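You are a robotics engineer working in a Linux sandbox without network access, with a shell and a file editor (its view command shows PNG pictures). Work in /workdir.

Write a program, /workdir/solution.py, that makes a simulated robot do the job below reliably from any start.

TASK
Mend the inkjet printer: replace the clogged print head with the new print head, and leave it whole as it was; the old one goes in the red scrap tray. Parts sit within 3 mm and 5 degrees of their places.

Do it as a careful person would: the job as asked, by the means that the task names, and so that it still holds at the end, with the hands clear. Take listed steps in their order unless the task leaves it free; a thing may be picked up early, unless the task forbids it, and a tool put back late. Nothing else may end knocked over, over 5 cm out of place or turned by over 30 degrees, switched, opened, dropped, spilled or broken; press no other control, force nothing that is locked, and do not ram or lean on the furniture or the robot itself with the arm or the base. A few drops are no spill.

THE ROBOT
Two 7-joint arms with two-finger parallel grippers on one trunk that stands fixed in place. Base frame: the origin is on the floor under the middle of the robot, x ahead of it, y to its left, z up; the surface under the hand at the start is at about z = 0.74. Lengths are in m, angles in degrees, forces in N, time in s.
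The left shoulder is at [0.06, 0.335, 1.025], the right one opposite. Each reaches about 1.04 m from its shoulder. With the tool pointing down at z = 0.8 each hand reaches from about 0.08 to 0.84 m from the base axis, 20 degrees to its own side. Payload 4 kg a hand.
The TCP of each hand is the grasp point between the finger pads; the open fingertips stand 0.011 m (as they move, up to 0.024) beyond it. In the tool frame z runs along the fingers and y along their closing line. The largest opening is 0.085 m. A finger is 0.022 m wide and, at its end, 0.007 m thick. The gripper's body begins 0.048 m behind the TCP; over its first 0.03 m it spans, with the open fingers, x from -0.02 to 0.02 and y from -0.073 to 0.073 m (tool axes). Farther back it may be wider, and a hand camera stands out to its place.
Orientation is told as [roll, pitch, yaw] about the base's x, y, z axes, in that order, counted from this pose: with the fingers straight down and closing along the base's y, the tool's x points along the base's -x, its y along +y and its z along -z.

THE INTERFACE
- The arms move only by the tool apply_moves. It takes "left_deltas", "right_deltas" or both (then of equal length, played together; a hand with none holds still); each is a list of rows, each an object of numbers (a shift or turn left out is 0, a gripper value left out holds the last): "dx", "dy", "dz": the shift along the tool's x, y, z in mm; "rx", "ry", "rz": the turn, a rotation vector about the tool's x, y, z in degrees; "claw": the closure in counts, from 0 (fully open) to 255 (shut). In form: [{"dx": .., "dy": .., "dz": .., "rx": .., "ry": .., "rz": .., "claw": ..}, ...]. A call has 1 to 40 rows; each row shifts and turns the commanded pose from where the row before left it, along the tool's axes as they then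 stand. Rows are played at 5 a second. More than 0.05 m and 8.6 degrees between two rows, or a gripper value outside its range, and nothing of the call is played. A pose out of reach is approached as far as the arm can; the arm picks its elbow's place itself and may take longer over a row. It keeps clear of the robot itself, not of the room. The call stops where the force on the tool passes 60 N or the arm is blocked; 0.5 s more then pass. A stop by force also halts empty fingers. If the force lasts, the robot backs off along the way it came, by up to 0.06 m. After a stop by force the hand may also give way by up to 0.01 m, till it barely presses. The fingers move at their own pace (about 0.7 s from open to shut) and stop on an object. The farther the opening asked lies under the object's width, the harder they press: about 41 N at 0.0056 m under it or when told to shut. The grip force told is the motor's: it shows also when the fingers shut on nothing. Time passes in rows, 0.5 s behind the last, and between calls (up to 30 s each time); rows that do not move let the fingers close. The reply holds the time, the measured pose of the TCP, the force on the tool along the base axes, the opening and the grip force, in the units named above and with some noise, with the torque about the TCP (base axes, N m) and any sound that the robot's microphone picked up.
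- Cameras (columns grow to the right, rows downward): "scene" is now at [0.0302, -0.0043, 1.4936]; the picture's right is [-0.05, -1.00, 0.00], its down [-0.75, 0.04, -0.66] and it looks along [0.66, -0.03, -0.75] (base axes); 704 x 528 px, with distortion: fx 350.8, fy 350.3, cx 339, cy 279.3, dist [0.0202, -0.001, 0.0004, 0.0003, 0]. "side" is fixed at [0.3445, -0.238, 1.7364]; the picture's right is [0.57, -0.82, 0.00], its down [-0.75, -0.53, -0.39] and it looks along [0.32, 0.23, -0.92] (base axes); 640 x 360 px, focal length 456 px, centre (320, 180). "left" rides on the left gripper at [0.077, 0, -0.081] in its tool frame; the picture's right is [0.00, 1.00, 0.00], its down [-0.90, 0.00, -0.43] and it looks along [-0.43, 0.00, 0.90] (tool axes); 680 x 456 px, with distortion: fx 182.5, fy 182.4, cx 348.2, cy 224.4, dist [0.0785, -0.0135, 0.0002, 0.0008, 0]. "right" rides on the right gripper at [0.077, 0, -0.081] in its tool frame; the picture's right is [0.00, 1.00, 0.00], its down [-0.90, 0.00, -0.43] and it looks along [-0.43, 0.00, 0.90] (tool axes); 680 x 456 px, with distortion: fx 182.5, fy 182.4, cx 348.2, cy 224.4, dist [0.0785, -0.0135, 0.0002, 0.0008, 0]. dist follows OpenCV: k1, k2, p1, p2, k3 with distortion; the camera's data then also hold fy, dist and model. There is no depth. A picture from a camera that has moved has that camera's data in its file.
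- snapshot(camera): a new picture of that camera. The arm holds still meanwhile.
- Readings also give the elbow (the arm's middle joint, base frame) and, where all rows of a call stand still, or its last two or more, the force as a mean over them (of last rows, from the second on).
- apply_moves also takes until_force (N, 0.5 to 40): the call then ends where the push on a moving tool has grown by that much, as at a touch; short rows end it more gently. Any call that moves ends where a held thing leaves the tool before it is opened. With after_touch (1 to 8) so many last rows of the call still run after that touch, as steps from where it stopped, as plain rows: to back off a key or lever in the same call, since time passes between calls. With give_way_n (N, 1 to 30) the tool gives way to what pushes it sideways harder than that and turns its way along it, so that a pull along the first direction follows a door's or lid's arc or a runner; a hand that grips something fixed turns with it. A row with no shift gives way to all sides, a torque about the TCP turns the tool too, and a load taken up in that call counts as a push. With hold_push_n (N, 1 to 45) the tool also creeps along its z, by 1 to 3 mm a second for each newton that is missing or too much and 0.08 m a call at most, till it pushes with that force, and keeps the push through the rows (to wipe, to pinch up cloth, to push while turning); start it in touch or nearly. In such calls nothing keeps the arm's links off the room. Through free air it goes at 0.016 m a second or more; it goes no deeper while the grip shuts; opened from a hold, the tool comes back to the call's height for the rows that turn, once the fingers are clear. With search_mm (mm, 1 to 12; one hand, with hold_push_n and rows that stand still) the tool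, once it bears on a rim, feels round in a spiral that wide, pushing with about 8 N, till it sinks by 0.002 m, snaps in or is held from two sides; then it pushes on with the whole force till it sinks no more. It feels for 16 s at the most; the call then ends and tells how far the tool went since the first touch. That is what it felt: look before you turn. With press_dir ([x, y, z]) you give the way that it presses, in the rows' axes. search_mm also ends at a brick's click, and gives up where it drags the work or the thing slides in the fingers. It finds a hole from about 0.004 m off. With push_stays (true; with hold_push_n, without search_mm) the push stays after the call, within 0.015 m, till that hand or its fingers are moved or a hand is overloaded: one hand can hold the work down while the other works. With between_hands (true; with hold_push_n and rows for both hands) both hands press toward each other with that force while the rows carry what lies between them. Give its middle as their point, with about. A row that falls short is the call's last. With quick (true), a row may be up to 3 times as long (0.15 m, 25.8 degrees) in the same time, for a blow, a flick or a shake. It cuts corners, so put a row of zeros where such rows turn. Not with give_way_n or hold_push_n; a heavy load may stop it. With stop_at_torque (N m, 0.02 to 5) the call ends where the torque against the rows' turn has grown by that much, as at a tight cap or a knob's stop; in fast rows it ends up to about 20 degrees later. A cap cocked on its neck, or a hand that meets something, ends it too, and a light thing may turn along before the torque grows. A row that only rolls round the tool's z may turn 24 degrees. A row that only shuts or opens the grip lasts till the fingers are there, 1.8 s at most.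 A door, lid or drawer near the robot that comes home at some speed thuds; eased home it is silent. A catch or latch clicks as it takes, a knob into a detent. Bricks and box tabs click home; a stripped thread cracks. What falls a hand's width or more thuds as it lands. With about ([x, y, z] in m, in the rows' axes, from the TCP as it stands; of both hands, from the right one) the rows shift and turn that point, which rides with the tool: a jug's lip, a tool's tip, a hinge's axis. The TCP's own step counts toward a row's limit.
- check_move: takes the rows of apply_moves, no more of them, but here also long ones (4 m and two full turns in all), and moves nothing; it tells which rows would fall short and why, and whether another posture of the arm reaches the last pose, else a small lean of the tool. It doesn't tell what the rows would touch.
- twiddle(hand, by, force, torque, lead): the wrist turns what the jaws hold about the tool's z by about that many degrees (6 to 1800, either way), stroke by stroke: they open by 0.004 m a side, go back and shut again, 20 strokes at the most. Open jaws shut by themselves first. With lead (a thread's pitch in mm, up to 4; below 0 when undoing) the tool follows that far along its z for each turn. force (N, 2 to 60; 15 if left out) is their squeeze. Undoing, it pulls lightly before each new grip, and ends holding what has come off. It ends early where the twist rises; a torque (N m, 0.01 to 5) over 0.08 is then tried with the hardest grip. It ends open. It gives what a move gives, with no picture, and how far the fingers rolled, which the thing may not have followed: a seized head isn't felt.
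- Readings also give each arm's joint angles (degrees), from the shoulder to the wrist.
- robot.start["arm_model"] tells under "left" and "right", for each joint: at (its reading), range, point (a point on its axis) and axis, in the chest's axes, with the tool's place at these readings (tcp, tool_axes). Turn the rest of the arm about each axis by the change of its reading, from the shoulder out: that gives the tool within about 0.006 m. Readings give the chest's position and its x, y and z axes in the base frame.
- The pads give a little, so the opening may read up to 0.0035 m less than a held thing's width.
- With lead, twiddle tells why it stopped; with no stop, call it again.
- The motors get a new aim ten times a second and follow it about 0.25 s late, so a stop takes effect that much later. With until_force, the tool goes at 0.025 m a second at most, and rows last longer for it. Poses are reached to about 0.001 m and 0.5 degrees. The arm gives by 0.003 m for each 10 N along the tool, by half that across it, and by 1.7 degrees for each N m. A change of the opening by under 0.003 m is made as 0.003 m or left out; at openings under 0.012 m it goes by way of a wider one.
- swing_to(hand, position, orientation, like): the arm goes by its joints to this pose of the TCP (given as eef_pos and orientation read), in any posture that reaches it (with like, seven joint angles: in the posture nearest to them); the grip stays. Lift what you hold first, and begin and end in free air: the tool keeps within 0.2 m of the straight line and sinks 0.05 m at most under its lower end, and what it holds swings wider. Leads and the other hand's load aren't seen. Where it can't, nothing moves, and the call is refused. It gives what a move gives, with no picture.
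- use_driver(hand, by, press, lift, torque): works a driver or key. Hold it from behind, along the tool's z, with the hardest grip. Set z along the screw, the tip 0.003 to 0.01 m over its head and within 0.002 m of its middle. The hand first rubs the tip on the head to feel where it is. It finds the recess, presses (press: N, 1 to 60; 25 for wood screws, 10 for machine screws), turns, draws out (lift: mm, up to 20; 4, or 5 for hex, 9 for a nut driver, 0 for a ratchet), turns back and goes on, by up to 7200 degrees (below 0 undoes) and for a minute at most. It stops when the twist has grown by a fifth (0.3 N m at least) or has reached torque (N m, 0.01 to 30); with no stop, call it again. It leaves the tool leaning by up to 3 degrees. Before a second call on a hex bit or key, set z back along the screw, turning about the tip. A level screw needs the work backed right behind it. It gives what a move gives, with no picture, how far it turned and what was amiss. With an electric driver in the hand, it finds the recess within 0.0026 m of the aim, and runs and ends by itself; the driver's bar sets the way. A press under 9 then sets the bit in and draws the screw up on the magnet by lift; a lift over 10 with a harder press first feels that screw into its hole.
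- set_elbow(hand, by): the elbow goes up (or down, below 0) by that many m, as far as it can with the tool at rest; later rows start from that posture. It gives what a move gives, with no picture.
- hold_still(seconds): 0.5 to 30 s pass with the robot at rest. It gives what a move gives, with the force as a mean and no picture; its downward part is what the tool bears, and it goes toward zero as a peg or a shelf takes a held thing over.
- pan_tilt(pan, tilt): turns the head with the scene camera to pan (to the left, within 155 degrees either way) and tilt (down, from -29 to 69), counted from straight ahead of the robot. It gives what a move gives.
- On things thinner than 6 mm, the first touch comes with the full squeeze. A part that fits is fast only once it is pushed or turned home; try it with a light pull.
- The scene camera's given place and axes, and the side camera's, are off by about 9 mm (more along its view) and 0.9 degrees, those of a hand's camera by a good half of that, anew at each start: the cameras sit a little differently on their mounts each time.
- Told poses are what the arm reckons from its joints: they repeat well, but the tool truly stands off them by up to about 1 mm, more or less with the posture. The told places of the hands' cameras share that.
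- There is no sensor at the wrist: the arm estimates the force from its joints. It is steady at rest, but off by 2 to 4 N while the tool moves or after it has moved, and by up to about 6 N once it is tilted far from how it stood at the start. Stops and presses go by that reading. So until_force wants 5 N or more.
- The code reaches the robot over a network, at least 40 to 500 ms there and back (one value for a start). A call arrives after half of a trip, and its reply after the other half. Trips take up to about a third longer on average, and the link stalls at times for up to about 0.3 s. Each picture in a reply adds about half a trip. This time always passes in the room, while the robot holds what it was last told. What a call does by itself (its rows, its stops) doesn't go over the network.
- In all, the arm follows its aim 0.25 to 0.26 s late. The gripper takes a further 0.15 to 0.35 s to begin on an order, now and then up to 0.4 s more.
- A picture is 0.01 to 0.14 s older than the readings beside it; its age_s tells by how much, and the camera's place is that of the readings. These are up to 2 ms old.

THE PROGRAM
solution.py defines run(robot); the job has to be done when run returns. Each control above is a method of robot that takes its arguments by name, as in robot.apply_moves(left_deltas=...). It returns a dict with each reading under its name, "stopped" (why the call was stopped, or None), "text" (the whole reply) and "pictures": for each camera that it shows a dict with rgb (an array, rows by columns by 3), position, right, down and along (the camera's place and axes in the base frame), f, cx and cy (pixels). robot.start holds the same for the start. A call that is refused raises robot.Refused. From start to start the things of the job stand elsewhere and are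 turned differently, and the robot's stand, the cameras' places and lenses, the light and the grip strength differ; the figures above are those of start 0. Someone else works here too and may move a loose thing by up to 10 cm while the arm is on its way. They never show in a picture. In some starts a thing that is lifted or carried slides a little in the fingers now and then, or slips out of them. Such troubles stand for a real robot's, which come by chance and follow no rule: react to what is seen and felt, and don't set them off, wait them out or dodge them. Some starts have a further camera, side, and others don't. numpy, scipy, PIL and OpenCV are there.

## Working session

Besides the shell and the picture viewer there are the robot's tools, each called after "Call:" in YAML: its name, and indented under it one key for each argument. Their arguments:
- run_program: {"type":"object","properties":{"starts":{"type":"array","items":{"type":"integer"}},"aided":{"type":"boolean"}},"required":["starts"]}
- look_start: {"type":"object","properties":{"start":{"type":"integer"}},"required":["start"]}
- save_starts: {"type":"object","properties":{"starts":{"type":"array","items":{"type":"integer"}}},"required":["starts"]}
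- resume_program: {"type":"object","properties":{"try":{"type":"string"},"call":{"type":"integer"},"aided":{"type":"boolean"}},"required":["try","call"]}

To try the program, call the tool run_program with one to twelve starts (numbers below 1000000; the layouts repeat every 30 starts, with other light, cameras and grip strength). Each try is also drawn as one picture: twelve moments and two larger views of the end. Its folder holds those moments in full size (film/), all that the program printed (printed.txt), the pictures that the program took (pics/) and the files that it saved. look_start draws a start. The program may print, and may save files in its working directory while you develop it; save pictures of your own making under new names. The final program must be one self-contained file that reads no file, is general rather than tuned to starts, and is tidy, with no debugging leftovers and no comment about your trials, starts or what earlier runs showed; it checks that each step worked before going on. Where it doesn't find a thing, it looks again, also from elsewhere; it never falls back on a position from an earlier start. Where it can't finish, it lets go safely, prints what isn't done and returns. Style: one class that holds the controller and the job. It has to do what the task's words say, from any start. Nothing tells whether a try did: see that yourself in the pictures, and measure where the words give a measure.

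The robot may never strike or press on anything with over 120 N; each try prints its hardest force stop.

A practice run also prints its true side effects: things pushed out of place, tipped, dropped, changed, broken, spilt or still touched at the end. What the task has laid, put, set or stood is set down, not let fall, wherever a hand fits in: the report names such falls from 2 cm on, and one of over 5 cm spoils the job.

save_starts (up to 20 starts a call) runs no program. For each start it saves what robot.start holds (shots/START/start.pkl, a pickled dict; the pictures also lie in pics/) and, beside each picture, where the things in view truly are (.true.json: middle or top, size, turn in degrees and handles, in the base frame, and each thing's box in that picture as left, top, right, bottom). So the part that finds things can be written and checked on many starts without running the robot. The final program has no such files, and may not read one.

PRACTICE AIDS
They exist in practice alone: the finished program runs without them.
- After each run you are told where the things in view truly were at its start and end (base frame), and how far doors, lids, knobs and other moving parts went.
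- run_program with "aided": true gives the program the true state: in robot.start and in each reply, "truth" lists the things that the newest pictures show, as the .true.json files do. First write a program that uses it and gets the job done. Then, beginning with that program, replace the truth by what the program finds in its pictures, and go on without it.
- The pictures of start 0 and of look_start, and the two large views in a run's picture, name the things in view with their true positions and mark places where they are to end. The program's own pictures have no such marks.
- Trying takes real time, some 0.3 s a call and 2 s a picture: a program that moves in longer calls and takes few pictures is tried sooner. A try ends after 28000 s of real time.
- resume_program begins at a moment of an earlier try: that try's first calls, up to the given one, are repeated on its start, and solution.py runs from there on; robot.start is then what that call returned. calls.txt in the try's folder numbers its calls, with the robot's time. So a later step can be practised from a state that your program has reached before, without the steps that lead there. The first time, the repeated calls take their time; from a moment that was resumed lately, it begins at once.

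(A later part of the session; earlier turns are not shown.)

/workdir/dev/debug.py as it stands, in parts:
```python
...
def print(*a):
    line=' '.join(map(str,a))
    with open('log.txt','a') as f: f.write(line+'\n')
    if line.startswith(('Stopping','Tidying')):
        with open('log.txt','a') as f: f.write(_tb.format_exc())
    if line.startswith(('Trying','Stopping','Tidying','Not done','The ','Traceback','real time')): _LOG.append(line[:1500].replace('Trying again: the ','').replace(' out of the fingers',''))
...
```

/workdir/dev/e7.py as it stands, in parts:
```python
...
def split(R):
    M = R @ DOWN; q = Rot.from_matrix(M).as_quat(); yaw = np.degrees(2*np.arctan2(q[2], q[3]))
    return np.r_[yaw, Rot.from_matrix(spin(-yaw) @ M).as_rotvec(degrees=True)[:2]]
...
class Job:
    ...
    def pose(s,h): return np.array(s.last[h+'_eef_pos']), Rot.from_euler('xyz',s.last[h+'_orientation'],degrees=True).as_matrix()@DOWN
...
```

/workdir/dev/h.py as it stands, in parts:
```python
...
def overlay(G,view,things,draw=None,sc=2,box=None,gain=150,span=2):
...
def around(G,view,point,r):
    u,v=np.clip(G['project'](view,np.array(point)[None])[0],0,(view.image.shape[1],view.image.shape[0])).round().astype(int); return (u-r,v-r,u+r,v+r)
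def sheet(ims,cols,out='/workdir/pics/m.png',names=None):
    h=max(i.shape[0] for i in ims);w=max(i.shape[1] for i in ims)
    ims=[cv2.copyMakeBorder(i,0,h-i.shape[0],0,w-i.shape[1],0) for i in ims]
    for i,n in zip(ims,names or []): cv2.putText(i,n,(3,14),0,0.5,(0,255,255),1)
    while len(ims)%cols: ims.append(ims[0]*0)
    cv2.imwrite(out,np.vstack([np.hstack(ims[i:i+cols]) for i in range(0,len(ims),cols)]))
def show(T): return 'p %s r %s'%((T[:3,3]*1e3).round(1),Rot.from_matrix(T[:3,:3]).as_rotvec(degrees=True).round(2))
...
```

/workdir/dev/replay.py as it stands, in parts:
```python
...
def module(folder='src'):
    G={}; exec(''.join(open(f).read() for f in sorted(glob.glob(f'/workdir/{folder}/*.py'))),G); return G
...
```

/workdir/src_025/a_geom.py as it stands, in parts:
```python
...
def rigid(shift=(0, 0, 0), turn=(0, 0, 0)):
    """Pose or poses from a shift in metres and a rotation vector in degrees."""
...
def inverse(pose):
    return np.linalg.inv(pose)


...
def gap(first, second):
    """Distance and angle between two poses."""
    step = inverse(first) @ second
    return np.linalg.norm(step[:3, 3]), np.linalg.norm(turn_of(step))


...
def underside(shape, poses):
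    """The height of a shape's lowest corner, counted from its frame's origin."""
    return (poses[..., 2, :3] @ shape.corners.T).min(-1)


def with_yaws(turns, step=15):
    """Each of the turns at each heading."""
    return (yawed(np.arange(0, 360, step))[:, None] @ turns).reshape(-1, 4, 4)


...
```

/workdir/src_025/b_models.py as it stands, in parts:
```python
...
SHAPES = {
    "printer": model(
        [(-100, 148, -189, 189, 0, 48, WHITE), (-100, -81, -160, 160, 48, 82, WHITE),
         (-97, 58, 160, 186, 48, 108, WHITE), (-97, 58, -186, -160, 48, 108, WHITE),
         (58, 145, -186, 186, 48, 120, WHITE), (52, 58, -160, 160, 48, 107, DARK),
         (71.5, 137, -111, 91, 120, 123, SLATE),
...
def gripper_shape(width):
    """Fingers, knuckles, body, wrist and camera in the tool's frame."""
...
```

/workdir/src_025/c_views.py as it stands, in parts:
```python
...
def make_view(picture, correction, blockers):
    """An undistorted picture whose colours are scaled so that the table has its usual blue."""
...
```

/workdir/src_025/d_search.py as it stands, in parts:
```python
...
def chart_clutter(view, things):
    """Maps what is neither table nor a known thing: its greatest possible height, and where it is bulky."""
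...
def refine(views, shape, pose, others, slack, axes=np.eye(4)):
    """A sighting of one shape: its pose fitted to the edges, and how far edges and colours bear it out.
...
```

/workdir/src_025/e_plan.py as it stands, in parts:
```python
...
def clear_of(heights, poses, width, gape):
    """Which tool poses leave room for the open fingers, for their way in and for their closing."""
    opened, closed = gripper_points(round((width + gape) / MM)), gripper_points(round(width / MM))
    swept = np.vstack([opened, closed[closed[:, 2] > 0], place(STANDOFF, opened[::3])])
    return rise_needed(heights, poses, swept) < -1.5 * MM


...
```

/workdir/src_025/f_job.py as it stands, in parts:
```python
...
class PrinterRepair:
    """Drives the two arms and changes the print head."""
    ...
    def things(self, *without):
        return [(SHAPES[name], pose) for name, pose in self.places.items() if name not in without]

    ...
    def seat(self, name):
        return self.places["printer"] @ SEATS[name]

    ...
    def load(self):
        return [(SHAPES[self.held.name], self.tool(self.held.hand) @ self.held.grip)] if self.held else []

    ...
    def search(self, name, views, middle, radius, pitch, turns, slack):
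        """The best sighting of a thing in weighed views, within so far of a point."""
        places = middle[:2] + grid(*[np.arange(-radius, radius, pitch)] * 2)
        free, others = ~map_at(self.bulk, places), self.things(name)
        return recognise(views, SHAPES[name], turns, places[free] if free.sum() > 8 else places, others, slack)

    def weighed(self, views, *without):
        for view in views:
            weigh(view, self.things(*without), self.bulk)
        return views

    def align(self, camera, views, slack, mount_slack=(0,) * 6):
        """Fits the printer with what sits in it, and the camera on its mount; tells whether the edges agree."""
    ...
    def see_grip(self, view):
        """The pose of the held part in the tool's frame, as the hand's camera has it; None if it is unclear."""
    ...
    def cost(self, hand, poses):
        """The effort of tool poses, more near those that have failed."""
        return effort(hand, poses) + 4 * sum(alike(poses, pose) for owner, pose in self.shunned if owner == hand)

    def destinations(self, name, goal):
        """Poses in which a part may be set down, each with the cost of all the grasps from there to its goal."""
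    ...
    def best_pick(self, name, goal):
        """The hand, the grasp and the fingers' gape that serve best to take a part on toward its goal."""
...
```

```bash
cd /workdir; cat > dev/t38.py <<'EOF'
"""start 61: why was there nowhere to put the black cartridge"""
from replay import *
from PIL import Image
G=module(); g=types.SimpleNamespace(**G)
D='/workdir/runs/027_start61/pics/'
def pic(tag):
    p=json.load(open(D+tag+'.json')); p['rgb']=np.array(Image.open(D+tag+'.png').convert('RGB')); return p
def tool_of(p):
    C=g.rigid(p['position']); C[:3,:3]=Rot.from_matrix(np.transpose([p[k] for k in('right','down','along')])).as_matrix()
    M=g.rigid((0.077,0,-0.081)); M[:3,:3]=Rot.from_matrix(np.transpose([[0,1,0],[-.902,0,-.431],[-.431,0,.902]])).as_matrix()
    return C@g.inverse(M)
job=g.PrinterRepair(types.SimpleNamespace(start={}))
H=np.array([.567,-.209,.74]); job.places['printer']=g.rigid(H)
job.places['new head']=job.seat('new head')
v=g.make_view(pic('069_scene'),np.eye(4),[])
job.places['old head']=job.places.pop('new head')
for n in('black cartridge','colour cartridge'): job.places[n]=job.seat(n)
print(job.align('scene',[v],(0,)*6,(8,8,15,.9,.9,.9)))
for name in ("tray", "new head"):
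    s=job.search(name,job.weighed([v],name),H,0.55,0.008,g.with_yaws(np.eye(4)),g.FLAT); job.places[name]=s.pose
    job.clutter,job.bulk=g.chart_clutter(v,job.things()); print(name,show(s.pose))
job.places['new head']=job.seat('new head'); job.latched.add('new head')
job.places['old head']=job.places['tray']@g.rigid((0,0,0.0285))
job.places['colour cartridge']=g.rigid((.387,-.361,.7655))
job.places.pop('black cartridge')
tags=['281_right','286_right','290_right','293_right']
vs=[]
for t in tags:
    p=pic(t); vs.append(g.make_view(p,np.eye(4),[(g.gripper_shape(0.06),tool_of(p))]))
job.weighed(vs)
sh=g.SHAPES['black cartridge']
s=job.search('black cartridge',vs[1:],np.array([.383,-.265,.766]),0.03,0.006,g.with_yaws(sh.rests),g.FLAT)
print(show(s.pose),s.pose[:3,:3].round(2),s.merit,s.sure)
pickle.dump((vars(job)|{'robot':None},s.pose),open('/tmp/s61.pkl','wb'))
job.places['black cartridge']=s.pose
c=job.best_pick('black cartridge','printer'); h,gr,gape=c
print(h,gr.width,gape,show(s.pose@gr.pose@g.DOWN)); print('actual',show(tool_of(pic('303_left'))@g.DOWN))
T=tool_of(pic('303_left'))
job.left_behind.append(job.places.pop('black cartridge'))
ch=job.destinations('black cartridge','printer')
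for grip in (g.inverse(gr.pose),g.inverse(T)@s.pose):
    tools=ch.poses@g.inverse(grip); costs=ch.costs+job.cost(h,tools); o=np.argsort(costs); fin=o[costs[o]<np.inf]
    cl=g.clear_of(ch.heights,tools[fin],gr.width,0.012)
    print(show(grip),'finite',len(fin),'clear',cl.sum(),'first clear',np.flatnonzero(cl)[:10],costs[fin][cl][:3], costs[fin][:3])
EOF
cd dev; python3 t38.py
```

```text
True
tray p [573.  106.5 738.8] r [  -0.02    0.22 -179.95]
new head p [698.7  90.6 764.2] r [ 0.09  0.53 40.54]
p [ 381.5 -262.   769.2] r [ 23.69 -87.71  23.95] [[-0.   -0.51 -0.86]
 [ 0.    0.86 -0.51]
 [ 1.   -0.    0.  ]] 1.0901903366409482 False
right 0.0202 0.02 p [ 381.2 -262.1  805.8] r [   0.02   -0.22 -149.61]
actual p [ 372.7 -248.6  783.9] r [-47.17  27.08 112.63]
p [ 0.3 -0.  36.6] r [ 127.28    0.   -127.28] finite 169 clear 169 first clear [0 1 2 3 4 5 6 7 8 9] [21.18648241 21.30929098 21.49335319] [21.18648241 21.30929098 21.49335319]
p [ 0.8 -0.9 21.7] r [-84.71  35.16  34.79] finite 52 clear 32 first clear [ 0  1  2  5  6  7  9 10 12 14] [27.074579   27.37095426 28.39775992] [27.074579   27.37095426 28.39775992]
```

```bash
cd /workdir; cat > dev/t39.py <<'EOF'
exec(open('t38.py').read().split("job=g.PrinterRepair")[0])
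st,pose=pickle.load(open('/tmp/s61.pkl','rb'))
job=g.PrinterRepair(types.SimpleNamespace(start={})); vars(job).update(st)
sh=g.SHAPES['black cartridge']; T=tool_of(pic('303_left')); print('tool',show(T),T[:3,:3].round(2))
ims=[]
for t in ['281_right','286_right','290_right','293_right','299_left','303_left']:
    p=pic(t); v=g.make_view(p,np.eye(4),[])
    ims.append(overlay(G,v,[(sh,pose)],draw=[],sc=3,box=around(G,v,pose[:3,3],80)))
sheet(ims,3)
tw=np.concatenate([pose[None],pose@g.QUARTER_TURNS]); tw=tw[abs(tw[:,:3,1]@pose[:3,1])>.9]
for P in tw:
    P=P.copy(); P[2,3]=.74-g.underside(sh,P)
    job.left_behind.clear(); job.places['black cartridge']=P
    c=job.best_pick('black cartridge','printer'); h,gr,gape=c
    print('top',P[:3,2].round(1),'x',P[:3,0].round(1),h,gr.width,gape,'gap to actual',np.round(g.gap(P@gr.pose,T),3))
    job.left_behind.append(job.places.pop('black cartridge'))
    ch=job.destinations('black cartridge','printer')
    for hh,grip in ((h,g.inverse(gr.pose)),('left',g.inverse(T)@P)):
        tools=ch.poses@g.inverse(grip); costs=ch.costs+job.cost(hh,tools); o=np.argsort(costs); fin=o[costs[o]<np.inf]
        cl=g.clear_of(ch.heights,tools[fin],gr.width,0.012) if len(fin) else np.zeros(0,bool)
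        print('   finite',len(fin),'clear',cl.sum(),'first clear',np.flatnonzero(cl)[:10],costs[fin][cl][:3].round(1), costs[fin][:3].round(1))
EOF
cd dev; python3 t39.py
```

```text
tool p [ 372.7 -248.6  783.9] r [128.52 -74.17  53.82] [[ 0.35 -0.87  0.36]
 [-0.61 -0.5  -0.62]
 [ 0.71 -0.   -0.7 ]]
top [-0.9 -0.5  0. ] x [-0.  0.  1.] right 0.0202 0.02 gap to actual [ 0.025 98.833]
   finite 169 clear 169 first clear [0 1 2 3 4 5 6 7 8 9] [21.2 21.3 21.5] [21.2 21.3 21.5]
   finite 150 clear 95 first clear [ 0 14 16 21 23 24 25 27 29 30] [24.8 28.4 28.8] [24.8 25.  25.3]
top [ 0.9  0.5 -0. ] x [-0.  0.  1.] right 0.0202 0.02 gap to actual [ 0.025 98.833]
   finite 169 clear 169 first clear [0 1 2 3 4 5 6 7 8 9] [21.1 21.2 21.2] [21.1 21.2 21.2]
   finite 150 clear 95 first clear [ 0  2  4  8 10 11 15 19 20 22] [24.9 25.3 25.4] [24.9 25.3 25.3]
top [ 0.9  0.5 -0. ] x [ 0. -0. -1.] right 0.0202 0.02 gap to actual [ 0.025 98.833]
   finite 169 clear 169 first clear [0 1 2 3 4 5 6 7 8 9] [21.1 21.2 21.2] [21.1 21.2 21.2]
   finite 150 clear 95 first clear [ 0  2  4  8 10 11 15 19 20 22] [24.9 25.3 25.4] [24.9 25.3 25.3]
top [-0.9 -0.5  0. ] x [ 0. -0. -1.] right 0.0202 0.02 gap to actual [ 0.025 98.833]
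   finite 169 clear 169 first clear [0 1 2 3 4 5 6 7 8 9] [21.2 21.3 21.5] [21.2 21.3 21.5]
   finite 150 clear 95 first clear [ 0 14 16 21 23 24 25 27 29 30] [24.8 28.4 28.8] [24.8 25.  25.3]
top [-0.  0.  1.] x [ 0.9  0.5 -0. ] right 0.0526 0.02 gap to actual [ 0.022 45.233]
   finite 169 clear 169 first clear [0 1 2 3 4 5 6 7 8 9] [7. 7. 7.] [7. 7. 7.]
   finite 150 clear 95 first clear [ 1  3  4  6  7  8 11 12 13 14] [9.6 9.7 9.9] [9.6 9.6 9.7]
top [ 0. -0. -1.] x [-0.9 -0.5  0. ] left 0.0526 0.02 gap to actual [0.002 0.422]
   finite 150 clear 95 first clear [ 5  6  8  9 10 24 25 29 32 33] [26.6 26.7 26.8] [25.5 25.9 26. ]
   finite 150 clear 95 first clear [ 5  6  8  9 10 24 25 29 32 33] [26.6 26.7 26.8] [25.5 25.9 26. ]
top [-0.  0.  1.] x [-0.9 -0.5  0. ] right 0.0526 0.02 gap to actual [ 0.022 45.233]
   finite 169 clear 169 first clear [0 1 2 3 4 5 6 7 8 9] [7. 7. 7.] [7. 7. 7.]
   finite 150 clear 95 first clear [ 1  3  4  6  7  8 11 12 13 14] [9.6 9.7 9.9] [9.6 9.6 9.7]
top [ 0. -0. -1.] x [ 0.9  0.5 -0. ] left 0.0526 0.02 gap to actual [0.002 0.422]
   finite 150 clear 95 first clear [ 5  6  8  9 10 24 25 29 32 33] [26.6 26.7 26.8] [25.5 25.9 26. ]
   finite 150 clear 95 first clear [ 5  6  8  9 10 24 25 29 32 33] [26.6 26.7 26.8] [25.5 25.9 26. ]
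```

View /workdir/pics/m.png

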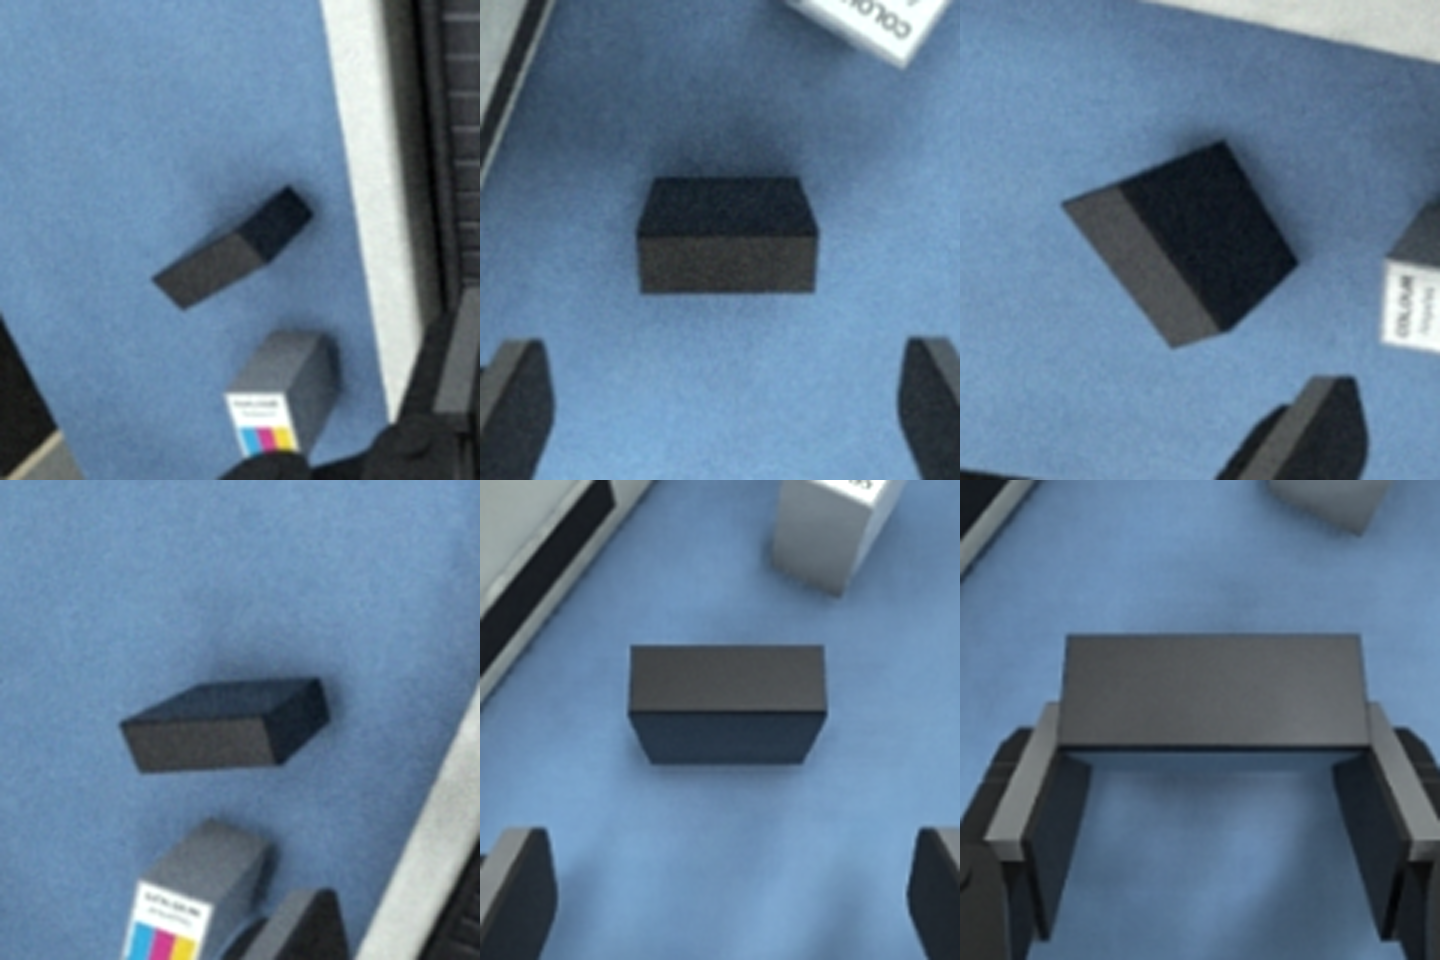

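```bash
cd /workdir; cat > dev/t40.py <<'EOF'
exec(open('t38.py').read().split("job=g.PrinterRepair")[0])
st,pose=pickle.load(open('/tmp/s61.pkl','rb'))
job=g.PrinterRepair(types.SimpleNamespace(start={})); vars(job).update(st)
N='black cartridge'
sh=g.SHAPES[N]; T=tool_of(pic('303_left'))
tw=np.concatenate([pose[None],pose@g.QUARTER_TURNS]); tw=tw[(abs(tw[:,:3,1]@pose[:3,1])>.9)&(tw[:,2,2]<-.9)]
for P in tw:
    P=P.copy(); P[2,3]=.74-g.underside(sh,P)
    p=pic('299_left'); v=g.make_view(p,np.eye(4),[(g.gripper_shape(.0726),tool_of(p))]); job.weighed([v])
    s=g.refine([v],sh,P,job.things(),g.FLAT); print('confirm',show(s.pose),s.sure,s.merit)
    for Q in (P,s.pose):
        grip=g.inverse(T)@Q
        job.tool=lambda h:T
        job.held=types.SimpleNamespace(name=N,hand='left',grip=grip,seen=grip,width=.0526,gape=.02)
        v=g.make_view(pic('303_left'),np.eye(4),[(g.gripper_shape(.051),T)])
        seen=job.see_grip(v); print(' known',show(grip),'seen',None if seen is None else (show(seen),g.gap(grip,seen)))
        job.left_behind[:]=[Q]; ch=job.destinations(N,'printer')
        for gr in [grip]+([] if seen is None else [seen]):
            tools=ch.poses@g.inverse(gr); costs=ch.costs+job.cost('left',tools); o=np.argsort(costs); fin=o[costs[o]<np.inf]
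            cl=g.clear_of(ch.heights,tools[fin],.0526,0.012) if len(fin) else np.zeros(0,bool)
            print('   finite',len(fin),'clear',cl.sum(),'first clear',np.flatnonzero(cl)[:10],costs[fin][cl][:3].round(1), costs[fin][:3].round(1))
rng=np.random.default_rng(0)
for i in range(25):
    gr=grip@g.rigid(rng.normal(size=3)*.002,rng.normal(size=3)*2)
    tools=ch.poses@g.inverse(gr); costs=ch.costs+job.cost('left',tools); o=np.argsort(costs); fin=o[costs[o]<np.inf]
    cl=g.clear_of(ch.heights,tools[fin],.0526,0.012) if len(fin) else np.zeros(0,bool)
    print(show(gr),'finite',len(fin),'clear',cl.sum(),'first clear',np.flatnonzero(cl)[:4])
EOF
cd dev; python3 t40.py
```

```text
confirm p [ 382.9 -265.   766.3] r [  46.62 -173.81    0.01] False 0.6316040775246462
 known p [-1.5 -0.9 23.9] r [-35.31 -35.34  84.51] seen ('p [12.4 -0.9 19.6] r [-22.9  -22.86  87.57]', (np.float64(0.014537315481413215), np.float64(16.023444831587216)))
   finite 150 clear 95 first clear [ 5  6  8  9 10 24 25 29 32 33] [26.6 26.7 26.8] [25.5 25.9 26. ]
   finite 178 clear 97 first clear [59 60 61 63 64 65 66 67 68 69] [38.3 38.4 38.4] [27.6 28.4 28.5]
 known p [ 1.  -0.7 26.1] r [-35.59 -35.37  84.81] seen ('p [ 2.9 -0.7 24.6] r [-34.6  -34.37  85.07]', (np.float64(0.0024342115058419316), np.float64(1.285082407944771)))
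   finite 150 clear 95 first clear [ 4  6  8  9 10 24 25 29 32 33] [26.6 26.7 26.8] [25.5 25.9 26. ]
   finite 151 clear 89 first clear [ 4  5  8  9 10 24 25 29 34 40] [26.7 26.8 26.9] [25.6 26.  26.1]
confirm p [ 382.9 -265.   766.3] r [173.85  46.63  -0.07] False 0.6337374048713768
 known p [-1.5 -0.9 23.9] r [ 35.4  -35.37 -85.23] seen ('p [12.4 -0.9 19.6] r [ 22.89 -22.93 -88.17]', (np.float64(0.014537530401183215), np.float64(16.02341196100877)))
   finite 150 clear 95 first clear [ 5  6  8  9 10 24 25 29 32 33] [26.6 26.7 26.8] [25.5 25.9 26. ]
   finite 178 clear 97 first clear [59 60 61 63 64 65 66 67 68 69] [38.3 38.4 38.4] [27.6 28.4 28.5]
 known p [ 1.  -0.7 26.1] r [ 35.37 -35.6  -84.86] seen ('p [ 2.9 -0.7 24.6] r [ 34.37 -34.61 -85.18]', (np.float64(0.002434333337407532), np.float64(1.2852453907439325)))
   finite 150 clear 95 first clear [ 4  6  8  9 10 24 25 29 32 33] [26.6 26.7 26.8] [25.5 25.9 26. ]
   finite 151 clear 89 first clear [ 4  5  8  9 10 24 25 29 34 40] [26.7 26.8 26.9] [25.6 26.  26.1]
p [-0.1 -0.9 26.9] r [ 34.5  -36.75 -84.55] finite 149 clear 85 first clear [3 5 6 8]
p [ 3.4 -3.3 26.5] r [ 32.5  -34.61 -85.83] finite 153 clear 93 first clear [3 4 5 6]
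p [ 2.5  4.  24.1] r [ 33.71 -35.16 -86.2 ] finite 151 clear 93 first clear [4 6 7 9]
p [ 2.7 -1.5 27.5] r [ 36.27 -38.9  -84.07] finite 145 clear 86 first clear [4 5 7 9]
p [ 2.2 -2.5 25.2] r [ 33.13 -34.97 -85.22] finite 154 clear 93 first clear [3 4 5 8]
p [ 1.   1.4 25.6] r [ 36.23 -36.26 -83.78] finite 150 clear 94 first clear [5 7 8 9]
p [-0.3  0.6 27.1] r [ 34.7  -40.51 -82.27] finite 146 clear 81 first clear [ 5  7 10 11]
p [ 1.7 -3.4 27.6] r [ 35.39 -33.74 -80.21] finite 148 clear 84 first clear [4 6 7 9]
p [ 2.4 -4.3 28.5] r [ 32.99 -34.03 -84.18] finite 152 clear 92 first clear [3 4 5 7]
p [ 1.   1.9 27.3] r [ 35.29 -38.21 -86.68] finite 152 clear 97 first clear [4 6 7 9]
p [-3.1  0.2 26.9] r [ 35.27 -34.2  -85.31] finite 151 clear 89 first clear [5 6 8 9]
p [ 2.  -3.8 28.9] r [ 31.51 -32.42 -84.51] finite 153 clear 71 first clear [62 63 64 66]
p [-2.4 -2.7 27.8] r [ 31.67 -34.99 -84.21] finite 146 clear 67 first clear [59 60 61 63]
p [ 3.6 -0.8 29.3] r [ 34.7  -34.69 -87.47] finite 153 clear 97 first clear [5 6 8 9]
p [ 1.1  1.9 27.9] r [ 34.97 -39.5  -81.66] finite 147 clear 87 first clear [3 4 5 6]
p [ 3.9 -0.1 27.8] r [ 33.79 -34.54 -83.07] finite 151 clear 91 first clear [3 5 6 8]
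p [ 2.1 -1.  23.4] r [ 33.15 -33.11 -83.25] finite 155 clear 74 first clear [61 62 63 65]
p [-1.7 -0.3 25.8] r [ 31.9  -34.99 -84.82] finite 153 clear 71 first clear [62 63 65 66]
p [ 2.4  3.8 25.9] r [ 35.28 -35.97 -84.49] finite 151 clear 95 first clear [5 6 8 9]
p [-2.1 -2.  27.1] r [ 36.76 -35.93 -81.69] finite 141 clear 85 first clear [4 7 8 9]
p [ 2.1 -2.2 27.5] r [ 33.57 -33.23 -87.03] finite 152 clear 91 first clear [4 5 8 9]
p [ 2.2  2.2 25.7] r [ 32.09 -35.73 -85.62] finite 153 clear 89 first clear [3 4 5 6]
p [ 2.9 -1.4 28. ] r [ 38.04 -35.54 -81.12] finite 148 clear 83 first clear [ 6  7  8 24]
p [ 2.3  4.1 28.4] r [ 36.25 -35.85 -83.66] finite 151 clear 86 first clear [5 7 8 9]
p [ 3.2 -1.3 23. ] r [ 33.23 -37.15 -83.51] finite 149 clear 85 first clear [3 4 5 6]
```

```bash
cd /workdir; cat dev/ed.py dev/mkresume.py dev/drops.py dev/cont.py
```

```text
def edit(p,*pairs):
    s=open(p).read()
    for a,b in pairs:
        if isinstance(a,tuple):
            assert s.count(a[0])==1,(s.count(a[0]),a)
            i=s.index(a[0]); j=s.index(a[1],i+1) if a[1] else len(s); s=s[:i]+b+s[j:]
        else:
            assert s.count(a)==1,(s.count(a),a); s=s.replace(a,b)
    open(p,'w').write(s)
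"""mkresume.py run tag 'steps' -> dev/cont.py: goes on with the job from the state saved with a picture"""
from replay import *
d='/workdir/runs/'+sys.argv[1]; s=load(f'{d}/{sys.argv[2]}.pkl')['state']
def R(x):
    if isinstance(x,np.ndarray): return 'np.array(%r)'%x.tolist()
    if isinstance(x,dict): return '{'+','.join('%r:%s'%(k,R(v)) for k,v in x.items())+'}'
    if isinstance(x,tuple): return '('+''.join(R(v)+',' for v in x)+')'
    if isinstance(x,types.SimpleNamespace): return 'SimpleNamespace(**%s)'%R(vars(x))
    return repr(float(x)) if isinstance(x,np.floating) else repr(x)
import zlib,base64
c=np.load(d+'/clutter.npz'); z=base64.b64encode(zlib.compress(np.uint8(np.round((c['clutter'][::2,::2]-0.74)/0.002)+0).tobytes()+np.uint8(c['bulk'][::2,::2]).tobytes(),9)).decode()
open('cont.py','w').write('''

def run(robot):
    import zlib,base64
    job=_Debug(_Spy(robot))
    for k,v in %s.items(): setattr(job,k,v)
    a=np.frombuffer(zlib.decompress(base64.b64decode(%r)),np.uint8).reshape(2,450,300).repeat(2,1).repeat(2,2)
    job.clutter,job.bulk=np.float32(0.74+0.002*a[0]),a[1]>0
    try:
        for step in %s: job.bring(*step)
        job.review(); print("The job is done")
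    except Exception as e: print("Stopping:",e)
    job.tidy_up(); _bi.print(' | '.join(_LOG)[-1400:])
'''%(R({k:s[k] for k in('mounts','places','held','home','lost','latched')}),z,sys.argv[3]))


class _Debug(_Debug):
    """practice only: lets each part go once over the printer, to exercise the recovery"""
    def follow(self,hand,path):
        if not hasattr(self,'dropped'): self.dropped=set(); self.rng=np.random.default_rng(int(_time.time()*1000)%2**31)
        h=self.held
        if h and h.hand==hand and len(path)>8 and (h.name,len(self.latched)) not in self.dropped:
            local=(inverse(self.places['printer'])@path@h.grip)[:,:3,3]
            over=np.flatnonzero((local[:,0]>-0.1)&(abs(local[:,1])<0.19)&(local[:,0]<0.1)&(local[:,2]>0.13))
            if len(over)>2:
                self.dropped.add((h.name,len(self.latched)))
                if self.rng.random()<0.6:
                    k=max(int(self.rng.choice(over))-2,0); rows=rows_along(np.concatenate([[self.tool(hand)],path]))[:k+4]
                    rows[k]['claw']=round(255*(1-(h.width+0.02)/WIDEST)); self.held=None; self.play(hand,rows+STILL)
                    self.lost=h.name,(self.tool(hand)@h.grip)[:3,3]
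                    raise Setback(f'the {h.name} TESTDROP')
        super().follow(hand,path)


def run(robot):
    import zlib,base64
    job=_Debug(_Spy(robot))
    for k,v in {'mounts':{'scene':np.array([[0.999966333411686, -0.004027164165757429, -0.007149405008190904, 0.0037271558839705897], [0.004069924656581848, 0.9999738579632985, 0.005976546100131119, -0.0017138374973582858], [0.00712514957589334, -0.006005442429936751, 0.9999565825098318, -0.010825517291241371], [0.0, 0.0, 0.0, 1.0]]),'left':np.array([[0.9999920276530073, 0.003992590600339407, -6.205421239922901e-05, 0.0028183185794914785], [-0.003992345807987704, 0.9999857594335696, 0.0035414834485731524, 0.0014568340990719192], [7.619302224012582e-05, -0.003541207472763491, 0.9999937270024539, -0.0043374043874489935], [0.0, 0.0, 0.0, 1.0]]),'right':np.array([[0.9999874761704344, 0.004658475936016815, -0.001829235971162047, 0.0025908198060755725], [-0.004659194159925974, 0.9999890704014133, -0.00038857109678457714, 5.684610894150923e-05], [0.0018274058292433596, 0.00039708899594035176, 0.9999982514526035, 0.00242124330016668], [0.0, 0.0, 0.0, 1.0]])},'places':{'printer':np.array([[0.9999453975670868, -0.010366331042545269, -0.0013194942652029115, 0.5489136738239022], [0.010366720904668865, 0.999946222351741, 0.0002889674138580785, -0.175215139162403], [0.0013164277740318777, -0.000302630464316919, 0.9999990877159421, 0.739941525773046], [0.0, 0.0, 0.0, 1.0]]),'tray':np.array([[-0.9999805310867282, 0.0055901194705381095, -0.0027727264216739806, 0.5711128597853885], [-0.005583317678560468, -0.9999814000621977, -0.0024548102465582855, 0.155475229446576], [-0.002786397531690757, -0.0024392814416225534, 0.9999931429239118, 0.7383728707693142], [0.0, 0.0, 0.0, 1.0]]),'colour cartridge':np.array([[-0.267707878544154,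 -0.9635001238456049, -5.581122151439118e-05, 0.37178073827293623], [0.9635001134226361, -0.26770788390705774, 0.0001425783039752468, -0.3279971391354194], [-0.00015231531754773234, -1.560478297573493e-05, 0.9999999882782673, 0.7659168080976975], [0.0, 0.0, 0.0, 1.0]]),'old head':np.array([[0.8546712694538308, -0.0028177743828084758, -0.5191619027988329, 0.5664617716550164], [-0.5191682675974806, -0.0024164612799315345, -0.8546686320643301, 0.14847417211849653], [0.0011537287410918722, 0.9999931104074717, -0.003528179074508328, 0.7690842737974811], [0.0, 0.0, 0.0, 1.0]]),'new head':np.array([[0.9999453975670868, -0.010366331042545269, -0.0013194942652029115, 0.548788321868708], [0.010366720904668864, 0.9999462223517409, 0.00028896741385807845, -0.17518768725808648], [0.0013164277740318777, -0.000302630464316919, 0.999999087715942, 0.8349414391060604], [0.0, 0.0, 0.0, 1.0]])},'held':None,'home':np.array([[0.9999929947221401, -0.0037281319304202226, -0.0003339744825897324, 0.6154647870677172], [0.003728146210147118, 0.9999930495506799, 4.214459357533898e-05, -0.13982165907208022], [0.0003338150407120143, -4.3389404042303454e-05, 0.9999999433424375, 0.7400419775066891], [0.0, 0.0, 0.0, 1.0]]),'lost':('black cartridge',np.array([0.5275478340086185, -0.16163054538496996, 0.9062698306275532]),),'latched':{'new head'}}.items(): setattr(job,k,v)
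    a=np.frombuffer(zlib.decompress(base64.b64decode('eNrt3etT1Eoex+HwgikKqgSqprSoUqwDWrAqykER0REEBRVEEBFBBQERRO4CKiioqCAXufzH25ckc2EGMjB6JsnnqztHzq4w82y6+9edTmIYfzOBnPzgsaxAzL86caqo9OKV6tqGprbOF/3D4zOTI696iwsLC0SCOnkxfyv+3/u49GN9e/ePxfjbVnk5gYM+87ux4f5iYaWwNNceKl9YxX7qOJ956u1gmaSysAqOxwL7wCqQdWzPp47zmceHy0rVcWVZicMq03dWOY76ndHX0kofWYUJDquUWG2ntZWjfueNorKxjufFOaxSYLW1ub65lcZtMMtBvzM6FG0Vp2M/utXO1sbayo+VtY2tnXTt2520pZGystJSrVWsDqs4LfCIVtu/13+tfP+29O37yq/139tpaeXoM1dIKhOr6GT8Fngkq+3N9dWfy18XP338tPh1+efq+ua2F6xOJ2iBh7fSjW/5y+LCx7mZuY8Li1+WnTbF9LOqqCjTWIKr6NSJ/JxMI3VWO783VOP7PP9h9t3k+OS72Q/zn1VT3Pi94zorSVVmaaXYymx8S5/m389OT469HX47Njk9+37+05Kjppj+VtmpstreXFu1Gt/UxOjI0GD/4NDI6MSU1RRX1/bXSjerqgoTS3GdPV2QnSmSAispJRvfwoe5d1Pjo2+GXvX3vujtfzX0ZnR86t3chwXZFIWWe6xC0srSKi0tKQoqq8wjW2kpu/G9Hujred7V2fW8p2/gdbgpfvu+tu0aK01lHVllpQXZqTiu5NinpWamJ8ZGhgcHXvY863ryuO3xk65nPS8HBodHxiamZ4TWt9VNt1iFqkwsk6s4N1thHcnKHPu0lNn4up92tLe2NLW0tnc87TabotCaF99gxz1WNpYsHYLSKjv7KFbhsc+U6ut93t3Z8aj1QdPdhrtND1ofdXR2P+/tk1rT7z8vr/52h5WkisQqzFVWRzmuIsc+LaUa38Pm+4136mvr7zTeb36omqLQejMxu/Dl58aOG63EYSWxjtAGdzbXIsc+LdXe1tJ8r/F2XU2oOlRTd7vxXnNLW7vQ6hsam/6wuPxryw1WdaGQ1jIHwwJplXt4K9n8VD9lj31aSjS++ls1N6qvXrlafaPmVr1oikKrq/fVyOTcwteVDTdYhUI2luQqDgaD5nF1mJrBLD1VP2WPfaZU7c3r1yovl18sv1x57frNWqnV9uR5//DYu49LicuG9LUqViclEg6EB1nZpefMdOTYZ0pVVVaUl50vPV9WXlFZJbXutjzu7h18OzX36dvKphvaYF3I5qqoKLStDjEObm+u2aWn6qfssU9L/XvpwrmSs0VnS85duPSv0KptaBbfY0B8j/nE9Wx6WZlYgquiUJ3tyj2UlZ7P2KXnq77IsU9L/a/kTNHpU6eLzpT8T2hV3ay/97Cj++Xr0al9yoY0taoo1WdSD2O1bc1n7NJT9VPW2Felpf4pPFlwouBk4T9C61Ll9VuNzY+e9gyIsmH+y88E9WiaWZlc4rCyrHKT7a/smZ/uqFTza28Lj33/XjKljgfzg8elVsmFims1t++3doiyYXSfsiGt6qs6M6EqfdY5aBUNSRxXm+GZn1VQiean+yk19omDSkvlHcs5lie0Cs+cK6+8Udf4oL2rR5QNswnLhrS0qtKnnbVVkm1wLXLm12eXnqqfUmOfPKi0VFYgS2gdP1lUUna5uuZOU6soG4ZE2bD4fW0r7a0aGxvVYVVRbB1XSY+Disqe+dkF1a2a61Xm2KcOKiUVMAKBrGPBgtNnz5dfDcmyoUuUDZMJy4Z0s5JcFfqss22VTBvUVPbMT3dUqvmpfkqMfbr5ZZmn35JZ2klDqwp9KvVQ/ZVFZc/8rIJKND/dT50wm98hlsHSwCqixzAPq9JSfVzZ46BjK5sqPPOrtUtP1U/lm83PlVaRPUZzc2NjlTovYVslboPxeuUlmyo886uyS0/VT0VKucwq+t02N1ZVWFaF+/dXcXvlz+9tKnvmZxdUJ46rfirgZDh1xXFVpU5KFBdbNUMiq/ifcmF2wqayZ35WQZWfd7TtgenVXzU3V6mF9lKraMhNcsH9w/TYkE1lz/ysgion60jbA9PsuArZVsUH9FfxP+Wc3JZrU4VnfmZBdbQtb2nWX+lTqaWl4ZohUS0a/1PKbbnPn9hU9swvXFB5xkqvHpeF+3ZlleXYam7q7WBv9+MWm8qe+cXfbONiK33Kq6zMqhnM+aDzDQ0z48MDLzrbmhtsKksqYHjQqsq0iqzbHX/KqdHXL7s7Ht6rv2lT7Svl3r49ZFmVRfRXucmcpJ94M9Dz9FFz463rlTbVflLurRkUVkWFVTPouXNuEp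s/pkdFwdDRev92zbWKCzaV85HFPXPnkG0V7q+s8ziZjjZti4Khp6v9QWPdjcryc2ecULn1uJK5eiU8Dqo2mK03NDizGhsSBUNr052a6stlJXpbbsDwkpXVX10Rkac3lZW9zpCdnWj3R5xPKQqGLlkwhK6Wnz97Ou6lKd4YB2XU6U3xYvVXuSqOrYb7RcHQ1FBbfeXifltN3W5VovaHqtOb8sWcO1tWzvr24ZgmmKgyc7nV6SIdeXpTvVhWksvhxQCD/TFNMH6t4XarEwUnT8mo05v6HOepU+Y1qblOLwbofdEb2QQTrD273CpPntQ8IaNOb+pznOIrbZWfE3DyKbvkVtmusFXC9QlXW2Udkyc182XU6U19jlN+GZS/8hxdDND2WG6VfdxmWSXc4+ZqK3WlXFaOjvqTOscpvzomfyUa+KM+ZVNTi9wqK34rq2CuR60MdVLTjGG+yIU58SJ+JaqRIj/l3YaGu3Kr7F35J09bxf0M+iVgOFlNqa0Xv+VWWfFb/CrYZ4ubF62SmkiKX9UhuVVW/ikUCmKV6FNeuSp+Xbkqt8rKP1lnYLGKNzcSk0jxIueS4ncBVgk/pYiYRIoXOZc8b56AxSrep5QR80fxoqaRWCX+lCpi/ihe5DSy8FQBVonmkSpi/ihnlOIf8k9YJZhH5ltTITGFFP9Qk6JgPlZ7pkZ6IqSnQmIKKedDOeZLjsOps0+srImQngoJuSw1sdQvgazsrEzD81aZCb+IPxHSUyFDTyMN88UIBAKGJ60iRKJPb2U66nNSM1NyhVUkSGZW1FeZfxzLXVaZWeFzCKKbieiT9VccVxHvNrxpSOHYVuqrLKxilkXDy8k5YR3x1R+nct0aciDCLRD9VaaB1QFVQNyvsEqXFUOssMIKK6yw+s/mg4bztQV/zwf3WVr448sMbtsvGrWCGbXQEGBNJpYqYtYXtdAQw4hVTm52eN9etJzjhWDfHFdRl2DJRYfMiFl1wMDKSOQRCPzt45r6CiussMIKK6ywwiq1Vs5vrOZ7qyRurGZwYDluhFhhhRVWWGGFFVZYYYUVVlhhhRVWWGGFFVZYYYUVVlhhhRVWWGGFFVZYYYUVVlhhhRVWWGGFFVZYYYUVVlhhhRVWWGGFFVZYYYUVVlhhhRVWWGGFFVZYYYUVVlhhhdVfpOK+aklQcb8+xy0w73hB4Zlz5ZU36hoftHf1vBqZnF34urKxi1U8q5P/lFyouFZz+35rx7O+odHpD4vLv7awit9dcVwlcWDRXzEOUl9hhRVWWGGFFVZYYYUVVlhhhRVWWGGFFVZYYYUVVlhhhRVWWGGFlVutHG/+wMr55g8DLMeNECussMKKvt01VNQMSZRXTjciYyV6K4cb3LFyPMXBCiussMIKK6ywwgqrVEolc0ncro+ZRLJykrg03FdWmZmBcLJyRI7lBZ1fGr7r1SMmXhSPlWN5+fn5QupkodNLwz1oFU2yh8dK8PiJEyek1JmS/12qvH6rsfnR056BNxOz819+ru/4xSonkiQ/lsdKwclTp06dLhJSFy79W3Wz/t7Dju6Xr0en3n9eXv296xur/BPxo3isnC4SOVtyTkhVVl2vbWgWBcOAKBjmExQMnrU6FTeKx8rZktLS0vNl5RVC6matLBi6RcEwlbBg8K5VUbwoHivnyy5evFh+ufKalGq429QmCoZhUTAsfV/b9plVaZwoHivll69cuXK1+kbNLSnV0tbe1SsKhrmEBYOXrS7ujeKxcrVaJFRTd7vxXrOQetIlCoaxfQoGT1td2RPFYyVUU1tbW3+n8X7zw7bHQqq375UoGBa+/NzY8aFVdWwUj5X6Ow0NovE9aH3U0dn9XEgNvRmd3qdg8LhVbUwUj5W7TSItre0dT7tf9PZLqYlpVTDs+NOqITqKx0pLa1ubanw9LwcGh0fGhNT7+U/fVjd3/WMVtcrS1LSHx8rjJ52dnV3Pe/oGXg+/HZucnhVSS98SFwyetIra09jWFstjpev5ixdm4xufejf3YeGzkFpd2+ew2vV0E2xq6+yM5bHS2y8yODQyOjE1M/dxYfHL8g8htc9R5TWrwJ6FzhexPFYGh4aHw43v6/LP1fX9pTxkZa1QxS50xvJYeTs2Pj4++W72w7xsfCu/Nn7v7O76w8pa58yPXeiM5bEy+W5mxmp8K2sbWwdKecgqR69zntiz0BnDY2Xuo8inRUeNz3NW+XqFSi3fRS50xvBY+bS4tKQa3/pvZ1LeslIrVHr5LnKhM5rHyrfvP344bXxetJIrVObyXeRCZxSPlZW19fX1za3dJOKxsqrMXr6LWOiM4rGyubW9vb2762Ori+Hlu4iFzkgeK7vJx3vlur18F17oPDyPx61qG6zluwMXOrES00Bz+e6ghU6s1N4gvYJwwEInVu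Y+KrV8t/9CJ1bWnjO1grDvQidW4f15nw9Y6MQqci/j/gudWB247xMrrLDCCiusfGG1uLiIlXMruXasFtuxOqANiuPKtJoQGRkZwerA/koeV8pqZFAGqwP79oldE+ulyDOZA3miFlT9Nw7K48q0eiIiN9AkktratBbq/V0zvNwNWzWrxPwPdrY21lasE0DqNKLP6yuBtWtaNYrUyejG93v918r3b9aJRXV6mlpUxcSSVCGRKpGfy18XP1knrNW2B6zsyANrN2xVIVJWZm6EUNtpsIrtpn5vaC1tJaIvupj/vIRVdI2wub4qGt/SJ31k2VbFIoVYRUmtrf5Y/rK48HFuZmpidGRosF9i9XvdajB5KyElRr7PCx/m3k2Nj74ZetXfa2401UeWZ61kbZ6c1faakPo0/352enLs7fDrgb6e513WBma1Dd7DVs90ae78sFr9JqRmpifGRoYHB172POt68tjaGK8ur/Bwf/Xyo67Mn+wzi4kcANd/LM0LKbPxdT/taG9tsS64UJfteL1vN2cxbfFmMdH5vbr8+f20lOrrfd7d2fGo9UHTXetCHnU5mB/GQS3VqGYxiQ+rjZ9fFmYn3ggp1fgeNt9vvFNvXSCmLjP0S80QnsOIwjzumsKv5cUP02NDfUKqva2l+V7j7bqakHXhodr/5qf6SmGFQtYkJtpqY+XrwtzkyKveLiElGl/9rZob1VetC1rVvkrf1aJ1u1pKzWEqIguGpY/vxob7nz9pk1K1N69fq7xcbl0orfbr+rRuV1Rlag5TqguGlW+f5qbeDvZ2P265K6WqKivKy85bF+CrfeD+nePouXGpNduTBcP48MCLzrbmhloh9e+lC+dKzlo3dlDXF/h7PigOq11NVVwo8/pld8fDe/U3q4TU/0rOFJ22bhiirlth7qywlFRhQUFBsKC58db1yktC6p/CkwXWjWjU9VBY6YKhWEkVBGVycysulEip40HrBkfqOjusrIJhdnJEYeWqZIsE845ZN85S129iJQ+rte+LomAYEgWDPq6yVTJlAuHrgrGyCoZJUTB0yYIhpI8rJRX1zbESdej6j6WPomDoFwVDU0Nt9ZWLpUWn5HEV882x2ntcXS0/f/Z0QfBYViCgvjVtMH5/1dp0p6b6cllJ0cnjomfPiroJKVYR4+Crnq72B411NyrLz50pFBWDHgftm5BiFV6QGR3qe9bRev92zbWo+sq+CSlWev3455f52Yk3Az1PH+2p2+2bkGIVXkCeGo07H7RvQoqVXTYkWmewb0KK1e5B61f2TUixOnBd1L4JKVYHrrfbdzHwjlUSN61P7jyOfRNSz1gl8zCE5M4P2jchNWiEB513tm9CitWB+xnsm5BideA+GfsmpFgduP/KvgkpVgfu67NvQorV/vtFI29CilX8fchWU4y8CSlWe/e3q4tLPs9/mH03OR55E1Ks9mqpi5bMphh5E1I/WCXPZTZFfT2OfRNS71ttbSZ5u8fY67zsm5B6yCru5Hl1XbSn5G4jGnv9oP23vWMVd/Is+hlxcJhHRtJtUV+Xah+VhqcbobyDveh0zB5H3TQzyaYYeftIL1vpukgMZuZIpm7Gunn4u0J62Mp84oYokswKSd3kV/Y+21hFWdlPchHFt6689c2jVd91uIPLo1YRTwgSkzpzRqduSi77rsMNjN60inryVH+vtVKgbnYv+65DDoxetIp6oplchDJXoNRDFGTfdciB0YNW0U/Kk4ubemVTP5xD9l0xA+O2b62in8DYLhfNzRVz9dAX2XfFDIxOu3qvWcU82bNJnYwxz8SohwnJvitmYNR1xME3LfeSlZgQxjwxtv6uOslnnuFTD6mSfVfMwKi7+oMfqeAhKzEhjHkS8fXaBnXyWHf2+uFnsu+KGRh1HfHjwDrV8NSBFf2E63+rbupNCWZnrx6qJ/uumIFR1xFLdp267f1nFusnVIU3Lcqn5OjNLmZnrx7WKPuumIFR1xHhOjVRY/SQlZGZaT2pSm6GlTs8zU1UurPXDwGVfVfMwKjriBm7Tk303BzDW1EXhahN1mrnsLk5T3f2+uGysu+KGRh1HTFu16lLCep6w4ORm/fzgsFgYWGZ3vSpO3v90GLZd8UMjLqOGLbr1I8Rdb3XrfSYGAzmFhQUq83EurPXD8OWfVfMwKjriHCdOhNR10e2RcOjWLIwzc3NDRbITeq6s9cPWZd9V8zAqOuIF3adOh5R10c+Gy0dW5D8bQQi/5WDvxX+R8Au4oPy4ra8Y7qzP6kejab6rpiBUdcRnXadOhxR10c+c88zjS6gH2xp/UefqDirrgJUnb2svLTXmZKYgVHXEW12ndofUddHPsvRIIQQQgghhBBCCCGEEEIIIYQQQgghhBBCCCGEEEIIIYQQQgghhBBCCCGEEE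IIIYQQQgghhBBCCCGEEEIIIYQQQgghhBBCCCGEEEIIIYQQQgghhBBCCCGHSsbR8hd/fCrf9n8SrLDCCiufUBmH/VFYYYVVSqiMw/4oH1Jh9QesDJdb/cUpluFyq786HXW3lYHV36XCinEQK6ywwgorrLDCCiussMIKK6xSRYUVVlj52spwFdZ/afXXDk/3WxlYJfX9vNlh/Zmtm76wMlLz3rFy/p2wcv59sPo7LdnbVinf3Z+eVqn4lAZWR3nDWDl/u+6yMv6G1Z+6GiktrY72KQ2sUvBWXWZl/Gkrw0NWxqF+WGreqNuojEP9MJ9aGVilDCulcyPXWxnJ/yj/WiV+16mec3vBKv77Tv36hDes9r7zP7GW4xUr++0bGSmoNJy8T5db/eE5N1ZY/Yl5pD+tjBS8S6ywSs080q9WxpHfo4+sjKO+RT9ZJT+P9LNVsvNIf1slN4/0u5X1sY2k35dPrf7kWW+ssMIKK6ywwgorrLDCCiussMIKK6ywwgorrLDCCiussMIKK6ywwgorb2FhhRVWWGGFFVZYYYUVVlhhhRVWWGGFFVZYYYUVVlhhhRVWWGGFFVZYYYUVVlhhhRVWWGGFFVZYYYUVVlhhhRVWWGGFFVZYYYUVVlhhhRVWWGGFFVZYYYUVVlh53CoDK6ywwgorrLDCCiusqNuxwgorrLDCCiussMIKK6ywwgorrLDCCiussMIKK6ywwgorrLDCCiussEpHLKxog1hhhZXnqLDCCiussMIKK6ywwgqr9GZyr1XGfxN8vGWVkSZByjtWGRlYuU8qza0ysHIpVQZUWPnLKgMr91JhhZWvrDKwwgorpFxglZGBlcupMqDCyhdWGVh5gAorrPxglYEVVlhhhRVWWGGFFVZYYYUVVlhhhRVWWGGFFVZYYYUVVlhhhRVWWGGFFVZYYYUVVlhhhRVWWGGFFVZYYYUVVlhhhRVWWHmNCiussMIKK6ywwgorrLDCylNW3NIJK6ywwgorrLDCCiussMIKK6zci4UVVlhhhRVWfsbCCiufWPEoIQ9gYeVyKx595nosAyzXW/nwkcXyB0T+jAwPdPGHc074pbHnvzzc/0MZJA41VEfqEPBwqoWFYy0gHGuhcMgBlhBCCCGEUJGle7UPAnMj2iIhhBBCKCXQQoughRYTbLS8oYUBIYQQQgghhBBCCCGEEEIIIYQQQgghhBBCCCGEEEIIIYQQQgghhBBCCCGEEEIIIYQQQoinw/0nk8FCKwkrsDiwsKJ7J4QQQgghhBBCmD+nMv8Hj0xnlQ==')),np.uint8).reshape(2,450,300).repeat(2,1).repeat(2,2)
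    job.clutter,job.bulk=np.float32(0.74+0.002*a[0]),a[1]>0
    try:
        for step in [("black cartridge","printer"),("colour cartridge","printer")]: job.bring(*step)
        job.review(); print("The job is done")
    except Exception as e: print("Stopping:",e)
    job.tidy_up(); _bi.print(' | '.join(_LOG)[-1400:])
```

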